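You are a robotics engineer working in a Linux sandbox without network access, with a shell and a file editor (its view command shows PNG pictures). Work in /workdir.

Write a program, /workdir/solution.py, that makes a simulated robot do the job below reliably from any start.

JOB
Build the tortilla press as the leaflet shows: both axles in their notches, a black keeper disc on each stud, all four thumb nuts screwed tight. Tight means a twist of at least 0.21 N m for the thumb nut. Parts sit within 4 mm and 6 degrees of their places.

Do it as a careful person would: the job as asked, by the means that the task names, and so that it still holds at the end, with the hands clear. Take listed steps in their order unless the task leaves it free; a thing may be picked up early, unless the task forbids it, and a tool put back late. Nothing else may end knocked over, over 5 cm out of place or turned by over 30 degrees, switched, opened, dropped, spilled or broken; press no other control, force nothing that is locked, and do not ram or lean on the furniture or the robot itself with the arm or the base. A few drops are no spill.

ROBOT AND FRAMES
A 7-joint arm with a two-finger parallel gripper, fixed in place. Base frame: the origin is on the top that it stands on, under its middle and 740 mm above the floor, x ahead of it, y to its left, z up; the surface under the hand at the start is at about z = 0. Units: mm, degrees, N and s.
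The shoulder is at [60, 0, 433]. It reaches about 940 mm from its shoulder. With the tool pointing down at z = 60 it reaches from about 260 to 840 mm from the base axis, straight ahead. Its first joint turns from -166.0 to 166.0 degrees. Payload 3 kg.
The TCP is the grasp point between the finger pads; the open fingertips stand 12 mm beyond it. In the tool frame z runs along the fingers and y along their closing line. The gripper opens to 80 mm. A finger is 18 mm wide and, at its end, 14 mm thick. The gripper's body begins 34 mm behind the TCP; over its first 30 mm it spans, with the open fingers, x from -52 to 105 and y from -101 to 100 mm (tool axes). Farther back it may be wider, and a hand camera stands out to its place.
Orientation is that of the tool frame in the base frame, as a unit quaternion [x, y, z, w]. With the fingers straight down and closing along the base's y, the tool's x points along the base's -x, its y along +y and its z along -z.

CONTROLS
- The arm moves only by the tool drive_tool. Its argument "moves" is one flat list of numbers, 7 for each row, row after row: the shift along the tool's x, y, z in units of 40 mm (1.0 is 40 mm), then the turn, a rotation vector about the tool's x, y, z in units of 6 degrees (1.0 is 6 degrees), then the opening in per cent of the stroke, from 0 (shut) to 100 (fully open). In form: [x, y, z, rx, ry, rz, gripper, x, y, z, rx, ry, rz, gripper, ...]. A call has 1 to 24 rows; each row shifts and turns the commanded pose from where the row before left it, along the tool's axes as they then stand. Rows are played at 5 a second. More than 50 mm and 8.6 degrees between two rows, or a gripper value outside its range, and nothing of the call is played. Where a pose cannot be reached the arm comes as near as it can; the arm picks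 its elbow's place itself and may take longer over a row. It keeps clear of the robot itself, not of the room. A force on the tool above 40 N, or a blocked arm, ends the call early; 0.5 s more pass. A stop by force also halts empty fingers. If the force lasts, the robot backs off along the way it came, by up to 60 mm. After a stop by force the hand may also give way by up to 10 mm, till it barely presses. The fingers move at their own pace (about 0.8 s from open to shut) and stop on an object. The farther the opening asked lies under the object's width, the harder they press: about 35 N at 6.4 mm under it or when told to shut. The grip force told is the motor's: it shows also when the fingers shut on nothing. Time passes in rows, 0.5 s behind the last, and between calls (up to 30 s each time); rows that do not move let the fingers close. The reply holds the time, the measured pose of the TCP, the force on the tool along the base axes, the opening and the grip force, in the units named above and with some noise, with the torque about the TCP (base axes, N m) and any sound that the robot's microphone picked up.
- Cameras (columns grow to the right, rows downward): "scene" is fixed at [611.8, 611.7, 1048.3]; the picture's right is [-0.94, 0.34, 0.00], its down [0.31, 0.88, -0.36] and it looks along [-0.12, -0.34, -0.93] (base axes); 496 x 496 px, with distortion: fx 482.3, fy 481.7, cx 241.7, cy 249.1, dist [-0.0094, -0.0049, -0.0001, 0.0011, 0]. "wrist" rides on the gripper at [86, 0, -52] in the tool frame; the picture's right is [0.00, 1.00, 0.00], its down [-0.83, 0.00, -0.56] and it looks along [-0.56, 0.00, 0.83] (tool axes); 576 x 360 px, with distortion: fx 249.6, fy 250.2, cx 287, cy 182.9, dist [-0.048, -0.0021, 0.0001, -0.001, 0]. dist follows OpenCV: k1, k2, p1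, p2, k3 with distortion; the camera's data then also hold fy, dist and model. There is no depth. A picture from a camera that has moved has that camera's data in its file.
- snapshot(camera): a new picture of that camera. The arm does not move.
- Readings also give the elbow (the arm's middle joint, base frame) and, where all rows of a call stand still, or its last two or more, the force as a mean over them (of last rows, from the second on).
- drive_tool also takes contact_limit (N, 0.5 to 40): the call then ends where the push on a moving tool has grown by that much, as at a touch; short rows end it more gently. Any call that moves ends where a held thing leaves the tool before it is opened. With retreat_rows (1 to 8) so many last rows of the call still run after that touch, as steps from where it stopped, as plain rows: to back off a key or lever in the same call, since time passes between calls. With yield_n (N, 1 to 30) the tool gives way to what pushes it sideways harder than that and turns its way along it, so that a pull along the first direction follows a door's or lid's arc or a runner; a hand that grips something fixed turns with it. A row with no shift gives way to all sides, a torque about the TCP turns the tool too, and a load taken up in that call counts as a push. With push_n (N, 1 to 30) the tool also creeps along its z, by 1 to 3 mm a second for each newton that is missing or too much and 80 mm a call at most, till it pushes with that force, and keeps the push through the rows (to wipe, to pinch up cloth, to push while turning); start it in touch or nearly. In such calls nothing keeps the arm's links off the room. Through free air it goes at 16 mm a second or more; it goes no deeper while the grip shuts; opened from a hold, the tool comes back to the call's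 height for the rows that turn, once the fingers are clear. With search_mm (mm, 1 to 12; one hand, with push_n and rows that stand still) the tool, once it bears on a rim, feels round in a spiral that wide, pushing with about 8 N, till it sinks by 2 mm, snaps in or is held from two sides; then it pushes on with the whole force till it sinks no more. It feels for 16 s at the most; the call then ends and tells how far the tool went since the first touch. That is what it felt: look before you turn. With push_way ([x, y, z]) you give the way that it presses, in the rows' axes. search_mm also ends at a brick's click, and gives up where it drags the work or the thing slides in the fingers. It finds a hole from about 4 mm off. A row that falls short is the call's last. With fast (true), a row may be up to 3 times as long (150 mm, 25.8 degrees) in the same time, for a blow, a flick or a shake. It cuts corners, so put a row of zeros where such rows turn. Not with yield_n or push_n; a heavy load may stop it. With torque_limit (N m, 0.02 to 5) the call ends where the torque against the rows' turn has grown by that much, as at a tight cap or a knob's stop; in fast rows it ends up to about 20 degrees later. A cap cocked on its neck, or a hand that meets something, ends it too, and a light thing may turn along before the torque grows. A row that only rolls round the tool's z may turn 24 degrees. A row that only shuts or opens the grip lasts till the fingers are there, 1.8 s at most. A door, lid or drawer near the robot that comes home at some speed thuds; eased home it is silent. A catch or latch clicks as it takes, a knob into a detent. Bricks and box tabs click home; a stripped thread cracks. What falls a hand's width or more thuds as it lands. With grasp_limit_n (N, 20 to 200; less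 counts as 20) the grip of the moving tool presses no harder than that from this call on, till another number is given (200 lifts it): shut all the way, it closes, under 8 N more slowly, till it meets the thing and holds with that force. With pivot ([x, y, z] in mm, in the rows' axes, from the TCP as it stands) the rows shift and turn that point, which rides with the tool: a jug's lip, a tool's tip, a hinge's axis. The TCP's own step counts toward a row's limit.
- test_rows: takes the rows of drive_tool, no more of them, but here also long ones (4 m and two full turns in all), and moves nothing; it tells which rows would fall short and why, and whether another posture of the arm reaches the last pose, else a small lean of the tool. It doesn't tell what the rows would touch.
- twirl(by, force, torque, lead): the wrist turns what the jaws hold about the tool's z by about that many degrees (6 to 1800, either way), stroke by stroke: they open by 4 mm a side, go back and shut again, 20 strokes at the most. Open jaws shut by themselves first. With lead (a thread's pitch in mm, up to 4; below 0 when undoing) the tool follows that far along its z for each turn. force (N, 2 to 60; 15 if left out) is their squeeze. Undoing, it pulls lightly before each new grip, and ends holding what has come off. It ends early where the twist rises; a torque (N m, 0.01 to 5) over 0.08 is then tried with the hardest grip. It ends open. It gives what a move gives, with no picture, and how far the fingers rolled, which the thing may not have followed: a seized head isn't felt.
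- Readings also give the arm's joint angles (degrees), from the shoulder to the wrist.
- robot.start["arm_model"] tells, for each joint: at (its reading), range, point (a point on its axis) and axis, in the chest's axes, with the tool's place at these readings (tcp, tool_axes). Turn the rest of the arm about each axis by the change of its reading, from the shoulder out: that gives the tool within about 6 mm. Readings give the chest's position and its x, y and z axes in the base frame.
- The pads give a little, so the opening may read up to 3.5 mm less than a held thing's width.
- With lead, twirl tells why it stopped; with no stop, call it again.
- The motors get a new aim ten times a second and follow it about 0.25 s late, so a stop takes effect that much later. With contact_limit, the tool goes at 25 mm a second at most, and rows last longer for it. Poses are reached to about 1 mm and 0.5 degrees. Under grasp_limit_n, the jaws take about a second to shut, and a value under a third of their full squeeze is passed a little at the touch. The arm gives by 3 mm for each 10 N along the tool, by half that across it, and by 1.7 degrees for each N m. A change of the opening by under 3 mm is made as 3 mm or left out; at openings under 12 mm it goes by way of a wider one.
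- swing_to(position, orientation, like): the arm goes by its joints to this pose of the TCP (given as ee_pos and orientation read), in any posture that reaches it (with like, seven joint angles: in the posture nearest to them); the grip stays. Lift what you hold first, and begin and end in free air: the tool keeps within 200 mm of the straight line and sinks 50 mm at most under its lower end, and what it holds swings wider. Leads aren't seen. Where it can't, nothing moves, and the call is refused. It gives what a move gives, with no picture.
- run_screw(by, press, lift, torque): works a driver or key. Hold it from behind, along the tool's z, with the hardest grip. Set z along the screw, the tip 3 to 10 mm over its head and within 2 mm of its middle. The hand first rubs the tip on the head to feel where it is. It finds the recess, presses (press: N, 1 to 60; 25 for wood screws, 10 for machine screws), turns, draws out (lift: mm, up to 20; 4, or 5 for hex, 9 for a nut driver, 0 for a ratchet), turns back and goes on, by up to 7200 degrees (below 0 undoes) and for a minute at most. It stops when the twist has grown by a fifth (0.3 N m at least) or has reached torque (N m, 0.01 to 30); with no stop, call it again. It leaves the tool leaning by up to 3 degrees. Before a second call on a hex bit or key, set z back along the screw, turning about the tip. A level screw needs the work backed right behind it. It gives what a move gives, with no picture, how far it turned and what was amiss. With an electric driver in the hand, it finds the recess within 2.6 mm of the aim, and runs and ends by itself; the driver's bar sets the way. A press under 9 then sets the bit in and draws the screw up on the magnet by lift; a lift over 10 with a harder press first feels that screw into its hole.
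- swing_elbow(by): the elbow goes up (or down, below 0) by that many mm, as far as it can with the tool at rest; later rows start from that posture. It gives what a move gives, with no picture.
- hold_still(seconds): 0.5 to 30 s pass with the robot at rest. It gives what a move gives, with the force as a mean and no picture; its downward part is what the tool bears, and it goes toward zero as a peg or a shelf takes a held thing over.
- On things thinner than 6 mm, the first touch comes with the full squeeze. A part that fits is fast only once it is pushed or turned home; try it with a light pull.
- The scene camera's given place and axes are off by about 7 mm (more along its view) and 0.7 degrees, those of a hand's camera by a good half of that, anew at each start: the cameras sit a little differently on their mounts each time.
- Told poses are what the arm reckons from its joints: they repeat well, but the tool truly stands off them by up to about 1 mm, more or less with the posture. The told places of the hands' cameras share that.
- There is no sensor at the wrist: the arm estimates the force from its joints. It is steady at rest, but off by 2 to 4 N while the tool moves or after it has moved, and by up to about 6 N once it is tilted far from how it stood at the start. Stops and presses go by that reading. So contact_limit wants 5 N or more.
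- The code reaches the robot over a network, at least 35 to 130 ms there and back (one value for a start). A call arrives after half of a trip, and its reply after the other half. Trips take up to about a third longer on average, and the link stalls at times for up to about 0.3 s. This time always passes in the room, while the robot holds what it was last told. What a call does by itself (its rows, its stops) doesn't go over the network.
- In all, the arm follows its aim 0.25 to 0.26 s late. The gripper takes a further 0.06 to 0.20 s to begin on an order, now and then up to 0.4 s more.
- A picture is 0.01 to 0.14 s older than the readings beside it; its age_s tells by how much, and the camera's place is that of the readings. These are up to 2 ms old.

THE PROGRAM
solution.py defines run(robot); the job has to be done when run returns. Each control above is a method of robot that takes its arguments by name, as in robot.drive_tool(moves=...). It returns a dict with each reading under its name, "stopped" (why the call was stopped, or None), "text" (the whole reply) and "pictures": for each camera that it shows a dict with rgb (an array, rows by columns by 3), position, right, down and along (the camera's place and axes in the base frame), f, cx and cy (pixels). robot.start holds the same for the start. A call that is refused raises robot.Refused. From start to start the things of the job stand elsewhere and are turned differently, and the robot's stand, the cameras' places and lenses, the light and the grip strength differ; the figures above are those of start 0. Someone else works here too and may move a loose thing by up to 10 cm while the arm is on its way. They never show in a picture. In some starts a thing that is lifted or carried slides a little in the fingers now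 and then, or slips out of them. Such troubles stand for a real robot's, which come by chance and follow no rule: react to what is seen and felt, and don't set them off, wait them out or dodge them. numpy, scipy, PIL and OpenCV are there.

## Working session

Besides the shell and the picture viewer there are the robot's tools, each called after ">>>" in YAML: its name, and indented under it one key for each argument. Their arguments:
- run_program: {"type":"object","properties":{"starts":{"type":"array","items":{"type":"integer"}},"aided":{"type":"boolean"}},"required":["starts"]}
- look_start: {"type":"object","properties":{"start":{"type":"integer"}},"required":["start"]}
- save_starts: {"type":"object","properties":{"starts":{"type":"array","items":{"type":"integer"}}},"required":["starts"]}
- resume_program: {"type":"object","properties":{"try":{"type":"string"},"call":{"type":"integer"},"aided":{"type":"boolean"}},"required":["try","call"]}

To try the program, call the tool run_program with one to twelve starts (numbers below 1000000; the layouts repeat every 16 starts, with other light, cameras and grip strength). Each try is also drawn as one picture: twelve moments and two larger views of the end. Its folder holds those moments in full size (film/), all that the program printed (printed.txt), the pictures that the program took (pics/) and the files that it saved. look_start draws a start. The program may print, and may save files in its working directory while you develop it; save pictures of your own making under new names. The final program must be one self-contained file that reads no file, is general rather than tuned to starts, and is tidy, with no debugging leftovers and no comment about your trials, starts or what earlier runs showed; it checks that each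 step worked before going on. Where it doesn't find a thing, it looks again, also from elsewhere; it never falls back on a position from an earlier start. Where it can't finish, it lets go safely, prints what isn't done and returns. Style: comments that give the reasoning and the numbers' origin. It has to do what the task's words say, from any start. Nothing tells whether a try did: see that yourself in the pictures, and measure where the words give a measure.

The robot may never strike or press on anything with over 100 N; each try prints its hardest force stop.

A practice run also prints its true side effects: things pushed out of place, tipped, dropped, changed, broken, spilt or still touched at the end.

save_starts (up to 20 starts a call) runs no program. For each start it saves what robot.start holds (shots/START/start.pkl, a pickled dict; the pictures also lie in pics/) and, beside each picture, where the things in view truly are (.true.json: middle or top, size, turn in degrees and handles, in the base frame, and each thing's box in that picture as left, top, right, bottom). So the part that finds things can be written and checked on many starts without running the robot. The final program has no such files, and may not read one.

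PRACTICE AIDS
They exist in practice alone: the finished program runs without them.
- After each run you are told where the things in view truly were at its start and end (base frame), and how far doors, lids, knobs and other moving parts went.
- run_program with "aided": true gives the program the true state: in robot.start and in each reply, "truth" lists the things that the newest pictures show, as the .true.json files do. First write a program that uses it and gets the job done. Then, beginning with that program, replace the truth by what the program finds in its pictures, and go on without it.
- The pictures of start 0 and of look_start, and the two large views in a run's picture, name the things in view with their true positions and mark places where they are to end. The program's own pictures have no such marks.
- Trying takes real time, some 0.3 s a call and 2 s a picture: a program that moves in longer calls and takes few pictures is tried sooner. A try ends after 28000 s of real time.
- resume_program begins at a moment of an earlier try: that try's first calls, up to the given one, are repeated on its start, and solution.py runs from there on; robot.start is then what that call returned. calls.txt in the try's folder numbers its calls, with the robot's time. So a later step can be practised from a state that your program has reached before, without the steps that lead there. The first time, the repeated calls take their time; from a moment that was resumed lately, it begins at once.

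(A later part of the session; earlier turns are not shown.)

```bash
cd /workdir/dev; ls -la; wc -l p*.py; cat build.py; cat hook.py; cat e4.py; cat e8.py
```

```text
total 944
drwxr-xr-x  2 agent agent  4096 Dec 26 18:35 .
drwxr-xr-x 10 agent agent  4096 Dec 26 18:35 ..
-rw-r--r--  1 agent agent   516 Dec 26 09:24 build.py
-rw-r--r--  1 agent agent  1408 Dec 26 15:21 common.py
-rw-r--r--  1 agent agent   952 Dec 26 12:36 dbg.py
-rw-r--r--  1 agent agent  2105 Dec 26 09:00 dims.pkl
-rw-r--r--  1 agent agent  5400 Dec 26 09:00 dims.py
-rw-r--r--  1 agent agent  2504 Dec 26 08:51 e1.py
-rw-r--r--  1 agent agent  2282 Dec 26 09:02 e2.py
-rw-r--r--  1 agent agent   312 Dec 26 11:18 e3.py
-rw-r--r--  1 agent agent   514 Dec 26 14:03 e4.py
-rw-r--r--  1 agent agent  1269 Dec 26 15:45 e5.py
-rw-r--r--  1 agent agent   900 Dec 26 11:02 e6.py
-rw-r--r--  1 agent agent  1757 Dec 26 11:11 e7.py
-rw-r--r--  1 agent agent  1982 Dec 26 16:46 e8.py
-rw-r--r--  1 agent agent   275 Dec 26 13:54 ed.py
-rw-r--r--  1 agent agent  1611 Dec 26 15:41 f1.py
-rw-r--r--  1 agent agent  1065 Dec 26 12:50 f2.py
-rw-r--r--  1 agent agent    21 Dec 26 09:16 fake.py
-rw-r--r--  1 agent agent   413 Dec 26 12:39 g1.py
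-rw-r--r--  1 agent agent   760 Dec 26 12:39 g2.py
-rw-r--r--  1 agent agent   764 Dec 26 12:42 g3.py
-rw-r--r--  1 agent agent  1203 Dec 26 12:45 g4.py
-rw-r--r--  1 agent agent  1758 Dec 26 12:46 g5.py
-rw-r--r--  1 agent agent   797 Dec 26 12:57 g6.py
-rw-r--r--  1 agent agent 37378 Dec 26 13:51 grips_020_start16.pkl
-rw-r--r--  1 agent agent 37386 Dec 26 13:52 grips_020_start19.pkl
-rw-r--r--  1 agent agent 17944 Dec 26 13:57 grips_020_start20.pkl
-rw-r--r--  1 agent agent  7136 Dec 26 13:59 grips_020_start22.pkl
-rw-r--r--  1 agent agent  7908 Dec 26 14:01 grips_020_start23.pkl
-rw-r--r--  1 agent agent 31943 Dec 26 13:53 grips_020_start24.pkl
-rw-r--r--  1 agent agent 32724 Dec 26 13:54 grips_020_start25.pkl
-rw-r--r--  1 agent agent 11757 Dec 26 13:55 grips_020_start26.pkl
-rw-r--r--  1 agent agent 12534 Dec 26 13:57 grips_020_start27.pkl
-rw-r--r--  1 agent agent 35048 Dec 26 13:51 grips_020_start28.pkl
-rw-r--r--  1 agent agent  9452 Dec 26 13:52 grips_020_start29.pkl
-rw-r--r--  1 agent agent 14864 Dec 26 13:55 grips_020_start30.pkl
-rw-r--r--  1 agent agent 30401 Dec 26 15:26 grips_021_start34.pkl
-rw-r--r--  1 agent agent 35050 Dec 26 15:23 grips_021_start39.pkl
-rw-r--r--  1 agent agent 31943 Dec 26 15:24 grips_021_start42.pkl
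-rw-r--r--  1 agent agent 35818 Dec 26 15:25 grips_021_start43.pkl
-rw-r--r--  1 agent agent 77583 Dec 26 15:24 grips_021_start44.pkl
-rw-r--r--  1 agent agent 31957 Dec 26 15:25 grips_021_start45.pkl
-rw-r--r--  1 agent agent 31944 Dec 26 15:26 grips_021_start47.pkl
-rw-r--r--  1 agent agent   275 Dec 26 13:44 h1.py
-rw-r--r--  1 agent agent  1163 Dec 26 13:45 h2.py
-rw-r--r--  1 agent agent  1029 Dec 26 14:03 h3.py
-rw-r--r--  1 agent agent  2850 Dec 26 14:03 hook.py
-rw-r--r--  1 agent agent  2179 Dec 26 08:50 k0.py
-rw-r--r--  1 agent agent   304 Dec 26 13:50 k1.py
-rw-r--r--  1 agent agent   869 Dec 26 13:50 k2.py
-rw-r--r--  1 agent agent   839 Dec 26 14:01 k3.py
-rw-r--r--  1 agent agent   781 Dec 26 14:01 k4.py
-rw-r--r--  1 agent agent   809 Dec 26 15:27 k5.py
-rw-r--r--  1 agent agent  2073 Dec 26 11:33 lay.py
-rw-r--r--  1 agent agent  1188 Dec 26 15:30 m1.py
-rw-r--r--  1 agent agent   636 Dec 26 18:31 n1.py
-rw-r--r--  1 agent agent 16492 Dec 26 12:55 old_p5.txt
-rw-r--r--  1 agent agent 16003 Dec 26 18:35 p1_shapes.py
-rw-r--r--  1 agent agent 25016 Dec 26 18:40 p2_vision.py
-rw-r--r--  1 agent agent 17447 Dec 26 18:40 p3_arm.py
-rw-r--r--  1 agent agent 23114 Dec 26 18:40 p4_job.py
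-rw-r--r--  1 agent agent 32059 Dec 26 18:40 p5_pick.py
-rw-r--r--  1 agent agent  1294 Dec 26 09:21 r1.py
-rw-r--r--  1 agent agent  1155 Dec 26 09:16 replay.py
-rw-r--r--  1 agent agent   942 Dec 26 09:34 s1.py
-rw-r--r--  1 agent agent  1248 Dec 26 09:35 s2.py
-rw-r--r--  1 agent agent   515 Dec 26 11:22 s20.py
-rw-r--r--  1 agent agent   860 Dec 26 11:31 s21.py
-rw-r--r--  1 agent agent   698 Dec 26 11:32 s22.py
-rw-r--r--  1 agent agent   423 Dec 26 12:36 s23.py
-rw-r--r--  1 agent agent   807 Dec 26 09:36 s3.py
-rw-r--r--  1 agent agent  2238 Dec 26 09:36 s4.py
-rw-r--r--  1 agent agent   732 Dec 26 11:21 s5.py
-rw-r--r--  1 agent agent   484 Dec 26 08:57 sheet.py
-rw-r--r--  1 agent agent   993 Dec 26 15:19 t1.py
-rw-r--r--  1 agent agent   999 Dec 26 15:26 t2.py
-rw-r--r--  1 agent agent  1218 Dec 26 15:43 t3.py
-rw-r--r--  1 agent agent   579 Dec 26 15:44 t4.py
-rw-r--r--  1 agent agent   987 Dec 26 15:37 u1.py
-rw-r--r--  1 agent agent  1390 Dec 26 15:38 u2.py
-rw-r--r--  1 agent agent  1638 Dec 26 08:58 v0.py
-rw-r--r--  1 agent agent  4502 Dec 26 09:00 v1.py
-rw-r--r--  1 agent agent   547 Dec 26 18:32 w1.py
-rw-r--r--  1 agent agent   830 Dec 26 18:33 w2.py
-rw-r--r--  1 agent agent   614 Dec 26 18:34 w3.py
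-rw-r--r--  1 agent agent  1822 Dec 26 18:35 w4.py
   367 p1_shapes.py
   422 p2_vision.py
   347 p3_arm.py
   399 p4_job.py
   574 p5_pick.py
  2109 total
import sys,glob,pickle
src=''.join(open(f).read() for f in sorted(glob.glob('/workdir/dev/p[0-9]_*.py')))
st,n0,model=None,0,{}
if len(sys.argv)>2:
    states,am,cp=pickle.load(open(f'/workdir/runs/{sys.argv[2]}/states.pkl','rb')); n0=int(sys.argv[3]); st=states[n0]; model={'arm_model':am,'chest position':cp}
src+=f'\n_STATE={st!r}\n_N0={n0}\n_MODEL={model!r}\n'.replace('np.float64','float')+open('/workdir/dev/hook.py').read()+open('/workdir/dev/'+sys.argv[1]).read()
open('/workdir/solution.py','w').write(src)
import pickle as _pk, time as _tm
class _Rec:
    def __init__(s,robot): s._r=robot; s.start=dict(robot.start,**_MODEL); _fill(s,robot); s.Refused=robot.Refused; s.log=[('start',{},robot.start)]; s.n=_N0; s.states={}
    def __getattr__(s,name):
        f=getattr(s._r,name)
        def g(**k):
            try: r=f(**k)
            except s.Refused as e:
                s.log.append((name,k,e.args)); raise
            s.n+=1; q=dict(r)
            if q.get('pictures'): q['pictures']={c:dict(p,rgb=cv2.imencode('.png',p['rgb'])[1]) for c,p in q['pictures'].items()}
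            s.log.append((name,k,q))
            if r.get('stopped') and not s.__dict__.get('quiet'): print(f'   [{s.n}] {name} stopped:',r['stopped'][:90])
            return r
        return g
    def save(s): _pk.dump(s.log,open('log.pkl','wb')); _pk.dump((s.states,s.start['arm_model'],s.start['chest position']),open('states.pkl','wb'))
np.set_printoptions(suppress=True,precision=1,linewidth=160)
def _dump(job):
    f=lambda t: None if t is None else (t.kind,t.pose.tolist(),t.score)
    a=job.arm
    return dict(base=f(job.base),leaflet=f(job.leaflet),trays=[f(t) for t in job.trays],loose=[f(t) for t in job.loose],built=[f(p.thing) for p in job.places],
        mount=a.mount.tolist(),bias=np.median(a.biases,0).tolist(),opening=a.opening,held=f(a.held),grip=None if a.grip is None else a.grip.tolist(),squared=None if a.squared is None else a.squared.tolist(),drops=a.drops,flags=[(float(p.rise),bool(p.sits),bool(p.done)) for p in job.places])
def _load(job,d):
    f=lambda t: None if t is None else Thing(t[0],np.array(t[1]),t[2])
    job.base,job.leaflet,job.trays,job.loose=f(d['base']),f(d['leaflet']),[f(t) for t in d['trays']],[f(t) for t in d['loose']]
    for p,t in zip(job.places,d['built']): p.thing=f(t)
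    a=job.arm; a.biases=[np.array(d.get('bias',[-.7,0,0]))]*9; a.note(a.reply); a.mount=np.array(d['mount']); a.opening=d['opening']; a.held=f(d['held']); a.grip=None if d['grip'] is None else np.array(d['grip'])
    a.squared=np.array(d['squared']) if d.get('squared') else a.grip; a.drops=d.get('drops',0)
    for p,f in zip(job.places,d.get('flags',[])): p.rise,p.sits,p.done=f
def _mark(job):
    r=job.robot; r.states[r.n]=_dump(job); print(f'[{r.n}]',end=' ')

def _fill(s,robot):
    if _STATE:
        if 'ee_pos' not in s.start: s.start.update(robot.hold_still(seconds=.5))
        if not s.start.get('pictures',{}).get('wrist'): s.start['pictures']=robot.snapshot(camera='wrist')['pictures']
import builtins as _bi
_SEEN=set()
_DBG=open('debug.txt','w',buffering=1) if '_STATE' in globals() else None
def print(*a,**k):
    if _DBG is None: return _bi.print(*a,**k)
    _bi.print(*a,**k,file=_DBG)
    if a and str(a[0]) in ('   ','GAVE UP') and str(a) not in _SEEN and len(_SEEN)<8: _SEEN.add(str(a)); _bi.print(' '.join(map(str,a))[:110])
def run(robot):
    rec=_Rec(robot); rec.quiet=True
    try:
        job=Job(rec)
        def work():
            if _STATE: _load(job,_STATE)
            else: job.survey()
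            job.build()
        for step in (work,job.withdraw):
            try: step()
            except (Trouble,robot.Refused) as e: print('GAVE UP',e)
        if not all(p.done for p in job.places): print('GAVE UP',len([p.name for p in job.places if not p.done]),[p.name for p in job.places if not p.done][0])
    finally: rec.save()
class _Dropper:
    """practice only: opens the fingers once during a carry"""
    def __init__(s,rec,seed,chance):
        s.rec=rec; s.rng=np.random.default_rng(seed); s.chance=chance; s.job=None; s.last=None; s.left=None; s.count={}
        s.start=rec.start; s.Refused=rec.Refused
    def __getattr__(s,name): return getattr(s.rec,name)
    def drive_tool(s,moves,**k):
        held=s.job.arm.held
        if held is None: s.last=None
        elif s.last is not held:
            s.last=held; s.left=None; kind=held.kind
            p,most=s.chance[kind]
            if s.count.get(kind,0)<most and s.rng.random()<p and not held.witnesses: s.left=int(s.rng.integers(5,34))
        if held is not None and s.left is not None and not any(x in k for x in ('push_n',)) and k.get('contact_limit',25)==25:
            n=len(moves)//7
            if n>s.left:
                m=np.array(moves).reshape(-1,7)[:s.left+3].copy(); m[s.left:,6]=min(100,(s.job.arm.gap+8)/.8)
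                s.rec.drive_tool(moves=m.ravel().tolist())
                r=dict(s.rec.drive_tool(moves=[0,0,0,0,0,0,0]*3)); r['stopped']='the held thing left the tool'
                s.count[held.kind]=s.count.get(held.kind,0)+1; s.left=None; print('  INJECTED',held.kind)
                return r
            s.left-=n
        return s.rec.drive_tool(moves=moves,**k)
def run(robot):
    rec=_Rec(robot); rec.quiet=True
    try:
        d=_Dropper(rec,int(robot.start['pictures']['wrist']['rgb'].sum()),{'yoke':(.5,1),'plate':(.6,1),'post':(.7,2),'lever':(.7,1),'disc':(.5,2),'nut':(.8,1)})
        job=d.job=Job(d)
        job.run_down=lambda place,rise: 1/0
        def work():
            if _STATE: _load(job,_STATE)
            else: job.survey()
            job.build()
        for step in (work,job.withdraw):
            try: step()
            except ZeroDivisionError: pass
            except (Trouble,robot.Refused) as e: print('GAVE UP',e)
        _bi.print('drops',d.count)
    finally: rec.save()
```

```bash
cd /workdir/dev; cat p1_shapes.py
```

```text
"""Build the tortilla press in the leaflet's order: yoke, top plate, posts, lever, discs, nuts.

Every part is found by matching a wire model of it to the pictures. The wrist camera's mount is
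calibrated on the press base first. Grasps are chosen by their clearance from all that is known.
A held part is measured again in the fingers, against the base, just before it is set down.

Units are mm, degrees and N. A pose is a 4 x 4 matrix.
"""
import contextlib
import copy
import functools
import itertools

import cv2
import numpy as np
from scipy.ndimage import gaussian_filter
from scipy.spatial import cKDTree
from scipy.spatial.transform import Rotation

inv, norm = np.linalg.inv, np.linalg.norm


# ---------------------------------------------------------------------------------------- poses

def pose_of(position=(0, 0, 0), rotation=np.eye(3)):
    T = np.eye(4)
    T[:3, :3], T[:3, 3] = rotation, position
    return T


def twist(v):
    """The pose made of a shift v[:3] and a rotation vector v[3:]."""
    return pose_of(v[:3], Rotation.from_rotvec(v[3:], degrees=True).as_matrix())


def untwist(T):
    return np.r_[T[:3, 3], Rotation.from_matrix(T[:3, :3]).as_rotvec(degrees=True)]


def flat(x=0., y=0., z=0., yaw=0.):
    return twist([x, y, z, 0, 0, yaw])


def apply(T, points):
    return points @ T[:3, :3].T + T[:3, 3]


def raised(T, dz):
    return flat(z=dz) @ T


def wrap(angle):
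    return (angle + 180) % 360 - 180


def yaw_of(T):
    """Heading of a pose's y axis, so that it serves for parts and for the downward tool alike."""
    return np.degrees(np.arctan2(-T[0, 1], T[1, 1]))


def tilt_of(T):
    return np.degrees(np.arccos(min(1., abs(T[2, 2]))))


def heading(angle):
    return np.array([np.cos(np.radians(angle)), np.sin(np.radians(angle)), 0.])


DOWN = pose_of(rotation=np.diag([-1., 1., -1.]))  # the tool with its fingers straight down


# --------------------------------------------------------------------------------------- models

class Shape:
    """A thing in its own frame (z = 0 at its foot): points along its edges, and solid boxes."""

    def __init__(self):
        self.point, self.tangent = np.zeros((0, 3)), np.zeros((0, 3))
        self.edge = np.zeros(0, int)
        self.groove = np.zeros(0, bool)   # a thin dark line, not a step in colour
        self.search = np.zeros(0, bool)   # level, and seen from any side: used to find the thing
        self.weight, self.radius = np.zeros(0), np.zeros(0)
        self.outward = np.zeros((0, 3))   # at a rounded edge, from the middle of the rounding
        self.boxes = np.zeros((0, 2, 3))
        self.drum = None                  # radius and height of a round part
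        self.sheet = False                # its boxes only stand in for it, and hide none of its edges
        self.dim = .01                    # about how much of a rounded edge may be lost in the shade
        self.face = np.zeros((0, 3))      # points at which its colour is read

    def add(self, point, tangent, groove=False, search=False, weight=1., radius=0.):
        n = len(point)
        self.point, self.tangent = np.r_[self.point, point], np.r_[self.tangent, tangent]
        self.edge = np.r_[self.edge, [len(self.edge)] * n]
        self.groove, self.search = np.r_[self.groove, [groove] * n], np.r_[self.search, [search] * n]
        self.weight, self.radius = np.r_[self.weight, [weight] * n], np.r_[self.radius, [radius] * n]
        self.outward = np.r_[self.outward, np.zeros((n, 3))]

    def line(self, a, b, trim=2., gap=2., **kind):
        """Corners are rounded, so a line is trimmed at both ends."""
        a, b = np.array(a, float), np.array(b, float)
        length = norm(b - a)
        along = np.linspace(trim, length - trim, max(2, int((length - 2 * trim) / gap) + 1))
        self.add(a + along[:, None] * (b - a) / length, np.tile((b - a) / length, (len(along), 1)), **kind)

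    def path(self, corners, z, **kind):
        for a, b in zip(corners, corners[1:]):
            self.line([*a, z], [*b, z], **kind)

    def rect(self, x0, x1, y0, y1, z, **kind):
        self.path([(x0, y0), (x1, y0), (x1, y1), (x0, y1), (x0, y0)], z, **kind)

    def ring(self, x, y, z, r, gap=1.2, **kind):
        a = np.linspace(0, 2 * np.pi, int(2 * np.pi * r / gap), endpoint=False)
        self.add(np.c_[x + r * np.cos(a), y + r * np.sin(a), 0 * a + z],
                 np.c_[-np.sin(a), np.cos(a), 0 * a], **kind)

    def rod(self, a, b, r, **kind):
        """A rod's two edges lie where the view grazes it; see outline()."""
        self.line(a, b, radius=r, **kind)
        self.line(a, b, radius=-r, **kind)
        across = r * (np.array(a) == b)
        self.box(*np.c_[np.minimum(a, b) - .7 * across, np.maximum(a, b) + .7 * across].ravel())

    def box(self, x0, x1, y0, y1, z0, z1):
        corners = np.sort([[x0, y0, z0], [x1, y1, z1]], axis=0)
        self.boxes = np.r_[self.boxes, corners[None]]

    def block(self, x0, x1, y0, y1, z0, z1, r, foot=True, gap=3.):
        """A box whose edges are rounded by r."""
        self.box(x0, x1, y0, y1, z0, z1)
        for z, up in ((z1, 1), (z0, -1))[:1 + foot]:
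            corners = [(x0 + r, y0 + r), (x1 - r, y0 + r), (x1 - r, y1 - r), (x0 + r, y1 - r)]
            for a, b in zip(corners, corners[1:] + corners):
                first = len(self.point)
                short = norm(np.subtract(a, b)) < 30   # few points would fix the length too weakly
                self.line([*a, z - up * r], [*b, z - up * r], 1, 1 if short else gap, search=up > 0, radius=r)
                self.outward[first:] = (np.cross(self.tangent[-1], [0, 0, 1]) + [0, 0, up]) / np.sqrt(2)

    def join(self, other, T):
        """Take in another shape that stands square to this one, at the pose T."""
        self.edge = np.r_[self.edge, other.edge + len(self.edge)]
        self.point = np.r_[self.point, apply(T, other.point)]
        self.tangent = np.r_[self.tangent, other.tangent @ T[:3, :3].T]
        self.outward = np.r_[self.outward, other.outward @ T[:3, :3].T]
        self.boxes = np.r_[self.boxes, np.sort(apply(T, other.boxes), axis=1)]
        for name in ("groove", "search", "weight", "radius"):
            setattr(self, name, np.r_[getattr(self, name), getattr(other, name)])

    def outline(self, eye, lost=0.):
        """The edge points as seen from the eye, and which of them are mere changes of shade."""
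        side = np.cross(self.tangent, self.point - eye)
        side /= norm(side, axis=1)[:, None] + 1e-9
        facing = (side * self.outward).sum(1)
        side[facing < 0] *= -1
        soft = self.outward.any(1) & (abs(facing) < .66)  # the view doesn't graze the rounding
        side[soft] = self.outward[soft]
        return self.point + side * (self.radius - lost * self.outward.any(1))[:, None], soft

    def shows(self, eye):
        """Which edge points are sharp and not hidden by the thing itself."""
        points, soft = self.outline(eye)
        if not self.drum:
            return ~soft & (self.sheet | ~blocked(points, eye, self.boxes, -.9))
        radius, height = self.drum
        facing = (((eye - points) * points)[:, :2].sum(1) > 0) & (norm(points[:, :2], axis=1) > radius / 2)
        return ~soft & (facing | ((points[:, 2] > height / 2) == (eye[2] > height / 2)))


# All sizes were measured by fitting these models to close pictures of the parts.
BASE_TOP = 36.
TALL_STUDS = [(104., -44.), (104., 44.)]      # up to z = 117, in the posts' pockets
SHORT_STUDS = [(-104., -66.), (-104., 66.)]   # up to z = 83, for the yoke
STUD_TOP = {**dict.fromkeys(TALL_STUDS, 117.), **dict.fromkeys(SHORT_STUDS, 83.)}
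TRAY_FLOOR = 4.


def base_shape():
    s = Shape()
    s.block(-128, 128, -90, 90, 0, BASE_TOP, 1, foot=False, gap=4)
    for r in (71.7, 50.8):
        s.ring(0, 0, BASE_TOP, r, gap=4, groove=True, search=True)
    for side in (-1, 1):
        s.rect(87.4, 120.6, side * 13.4, side * 60.6, BASE_TOP, trim=3, gap=3, search=True)
    for (x, y), top in STUD_TOP.items():
        s.rod([x, y, BASE_TOP], [x, y, top], 3.8, trim=3, gap=3)
        s.ring(x, y, top, 3.)
    s.face = np.array([[x, y, BASE_TOP] for x in (-120, -90, 0, 84) for y in (-85, 85)])
    return s


def yoke_shape():
    s = Shape()
    for side in (-1, 1):
        inner, outer, notch = side * 31.2, side * 83.8, side * 55
        s.path([(4.5, inner), (18, inner), (18, outer), (-18, outer), (-18, inner), (-4.5, inner)],
               26, trim=1.5, search=True)
        s.path([(-4.5, inner), (-4.5, notch), (4.5, notch), (4.5, inner)], 26, trim=1.5, search=True)
        s.ring(0, side * 66, 26, 4.5, search=True, weight=2.)
        s.ring(0, side * 66, 0, 4.5)
        s.line([side * 18, -31, 8], [side * 18, 31, 8], gap=3)
        for x, (y, z) in itertools.product((-17.7, 17.7), ((inner, 8), (outer, 0))):
            s.line([x, y, z], [x, y, 26], gap=4, weight=.5)
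        s.box(-18, 18, inner, outer, 0, 26)
    s.rect(-18, 18, -84, 84, 0, trim=3, gap=4, weight=.5)
    s.box(-18, 18, -84, 84, 0, 8)
    s.face = np.array([[x, y, 26.] for x in (-11, 11) for y in (-76, -50, 50, 76)])
    return s


def plate_shape():
    s = Shape()
    s.block(-62, 98, -80, 80, 0, 20, 2, gap=4)
    s.block(-5, 21, -72, 72, 20, 44, 3)      # the pressure bar
    s.block(-98, -42, -30, 30, 12, 30, 2, foot=False)   # the hinge tab
    for side in (-1, 1):
        s.rod([-86, side * 30, 22], [-86, side * 53, 22], 3., weight=.5)
    s.face = np.array([[x, y, 20.] for x in (50, 85) for y in (-60, -20, 20, 60)])
    return s


def post_shape():
    s = Shape()
    s.path([(4.5, -22.8), (15.9, -22.8), (15.9, 22.8), (-15.9, 22.8), (-15.9, -22.8), (-4.5, -22.8)],
           64, search=True)
    s.path([(-4.5, -23), (-4.5, -3.8), (4.5, -3.8), (4.5, -23)], 64, trim=1.5, search=True, weight=1.5)
    for a, b in (((-4.5, 64), (-4.5, 55)), ((-4.5, 55), (4.5, 55)), ((4.5, 55), (4.5, 64))):   # the notch from the side
        s.line([a[0], -22.8, a[1]], [b[0], -22.8, b[1]], trim=1.5, weight=1.5)
    s.ring(0, 7, 64, 4.5, search=True, weight=2.)
    s.ring(0, 7, 0, 4.5, weight=2.)
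    s.rect(-15.9, 15.9, -22.8, 22.8, 0, trim=3, gap=3, weight=.5)
    for x, y in itertools.product((-15.5, 15.5), (-22.5, 22.5)):
        s.line([x, y, 0], [x, y, 64], gap=4, weight=.7)
    s.box(-16, 16, -23, 23, 0, 64)
    s.face = np.array([[x, y, 64.] for x in (-10, 10) for y in (-15, 0, 15)])
    return s


def lever_shape():
    s = Shape()
    s.block(-108, 108, -12.5, 12.5, 0, 22, 3)
    for side in (-1, 1):
        s.rod([96, side * 12.5, 11], [96, side * 31.8, 11], 3.9, gap=1, weight=.5)
        a = np.radians(np.arange(30, 151, 15))   # the axle's ends tell how far off the lever is
        s.add(np.c_[96 + 3.9 * np.cos(a), 0 * a + side * 31.8, 11 + 3.9 * np.sin(a)], np.c_[-np.sin(a), 0 * a, np.cos(a)])
    s.face, s.dim = np.array([[x, 0, 22.] for x in range(-90, 91, 20)]), .5
    return s


def round_shape(radius, height, bore, r):
    """A drum whose rims are rounded by r."""
    s = Shape()
    for z, up in ((height, 1), (0, -1)):
        first = len(s.point)
        s.ring(0, 0, z - up * r, radius - r, gap=2, search=up > 0, radius=r, weight=1. if r or up > 0 else .5)
        if r:
            s.outward[first:] = (np.cross(s.tangent[first:], [0, 0, 1]) + [0, 0, up]) / np.sqrt(2)
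        s.ring(0, 0, z, bore, search=up > 0, weight=1. if r else 1.5)
    for a in (15, 45, 75):  # three boxes inside the circle
        x, y = radius * heading(a)[:2]
        s.box(-x, x, -y, y, 0, height)
    s.drum = radius, height
    s.face = np.array([.65 * radius * heading(a) + [0, 0, height] for a in range(0, 360, 30)])
    return s


def leaflet_shape():
    """A sheet 420 wide that leans back by 30 degrees; as a solid, a flight of low steps."""
    s = Shape()
    s.line([-210, -96, 0], [210, -96, 0], gap=8, search=True)
    s.line([-210, 54, 265], [210, 54, 265], gap=8, search=True)
    for x in (-210, 210):
        s.line([x, -96, 0], [x, 54, 265], gap=6)
    for z in np.arange(0, 265, 265 / 20):
        s.box(-210, 210, -93 + z * 150 / 265, 96 - z * 36 / 265, z, z + 265 / 20)
    s.face = np.array([[x, -96 + z * 150 / 265, z] for x in range(-200, 201, 50) for z in (10, 90, 170, 255)])
    s.sheet = True
    return s


def tray_shape():
    """Only the rim is a solid: the floor is what the fingers are meant to come down to."""
    s = Shape()
    s.rect(-150, 150, -160, 160, 7, trim=18, gap=6, search=True)
    for side in (-1, 1):
        s.box(side * 145, side * 150, -160, 160, -10, 9)
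        s.box(-150, 150, side * 155, side * 160, -10, 9)
    s.face = np.array([[x, y, 7.] for x in (-130, -45, 45, 130) for y in (-140, -50, 50, 140)])
    return s


def stand_shape():
    """The robot's own plate, which overhangs the table, with its foot and the pole on it."""
    s = Shape()
    s.box(-205, 162, -155, 217, 68, 100)
    s.box(-130, 130, -130, 130, 0, 68)
    s.box(-100, 150, -100, 100, 100, 330)
    s.box(-195, -105, 120, 210, 100, 900)
    return s


SHAPES = {"base": base_shape(), "yoke": yoke_shape(), "plate": plate_shape(), "post": post_shape(),
          "lever": lever_shape(), "disc": round_shape(19.9, 9., 5., 1.), "nut": round_shape(14.5, 15., 4.2, 0.),
          "leaflet": leaflet_shape(), "tray": tray_shape(), "stand": stand_shape()}


# The turns by which a part can come to lie on another face, upright first. Discs, nuts and lever are alike on top and below.
FACES = [twist([0, 0, 0, *turn]) for turn in ((0, 0, 0), (0, 90, 0), (0, -90, 0), (0, 180, 0), (90, 0, 0), (-90, 0, 0))]
RESTS = {"post": FACES, "yoke": FACES, "plate": FACES[:1], "lever": FACES[:1], "disc": FACES[:2], "nut": FACES[:2]}
SIGHTS = Rotation.random(200, random_state=0).apply([0, 0, 1.]).astype(np.float32)   # directions from all round


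class Thing:
    def __init__(self, kind, pose, score=1.):
        self.kind, self.shape, self.pose, self.score = kind, SHAPES[kind], pose, score
        self.shown = 0.       # how many edge points the score rests on
        self.witnesses = []   # if it does not stand upright and level: the pictures that tell how it lies

    @property
    def position(self):
        return self.pose[:3, 3]

    def corners(self):
        """The corners of its boxes in the room, eight a box."""
        pick = np.array(list(itertools.product((0, 1), repeat=3)))
        return apply(self.pose, self.shape.boxes[:, pick, np.arange(3)])

    def distance(self, points):
        return box_distance(apply(inv(self.pose), points), self.shape.boxes)


def middle_of(shape):
    return (shape.boxes[:, 0].min(0) + shape.boxes[:, 1].max(0)) / 2


@functools.lru_cache(None)
def inside_of(shape, count):
    """Points strewn through a part, a little way in from its faces."""
    points = np.random.default_rng(0).uniform(shape.boxes[:, 0].min(0), shape.boxes[:, 1].max(0), (20 * count, 3))
    return points[box_distance(points, shape.boxes) < -1.5][:count]


def box_edges(boxes, gap=6.):
    """Points along the edges of the boxes."""
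    points = []
    for box in boxes:
        for axis in range(3):
            ticks = [box[:, k] for k in range(3)]
            ticks[axis] = np.linspace(*box[:, axis], int((box[1, axis] - box[0, axis]) / gap) + 2)
            points += itertools.product(*ticks)
    return np.unique(points, axis=0)


def box_distance(points, boxes):
    """Each point's distance from the nearest of the boxes; below zero inside."""
    out = np.maximum(boxes[:, None, 0] - points, points - boxes[:, None, 1])
    return (norm(np.maximum(out, 0), axis=2) + np.minimum(out.max(2), 0)).min(0)


def blocked(points, eye, boxes, margin):
    """Whether any of the boxes, grown by the margin, lies between each point and the eye."""
    ray = eye - points
    ray = np.where(abs(ray) < 1e-6, 1e-6, ray)
    a, b = (boxes[:, None, 0] - margin - points) / ray, (boxes[:, None, 1] + margin - points) / ray
    enter, leave = np.minimum(a, b).max(2), np.maximum(a, b).min(2)
    return ((leave > np.maximum(enter, 0)) & (enter < 1)).any(0)
```

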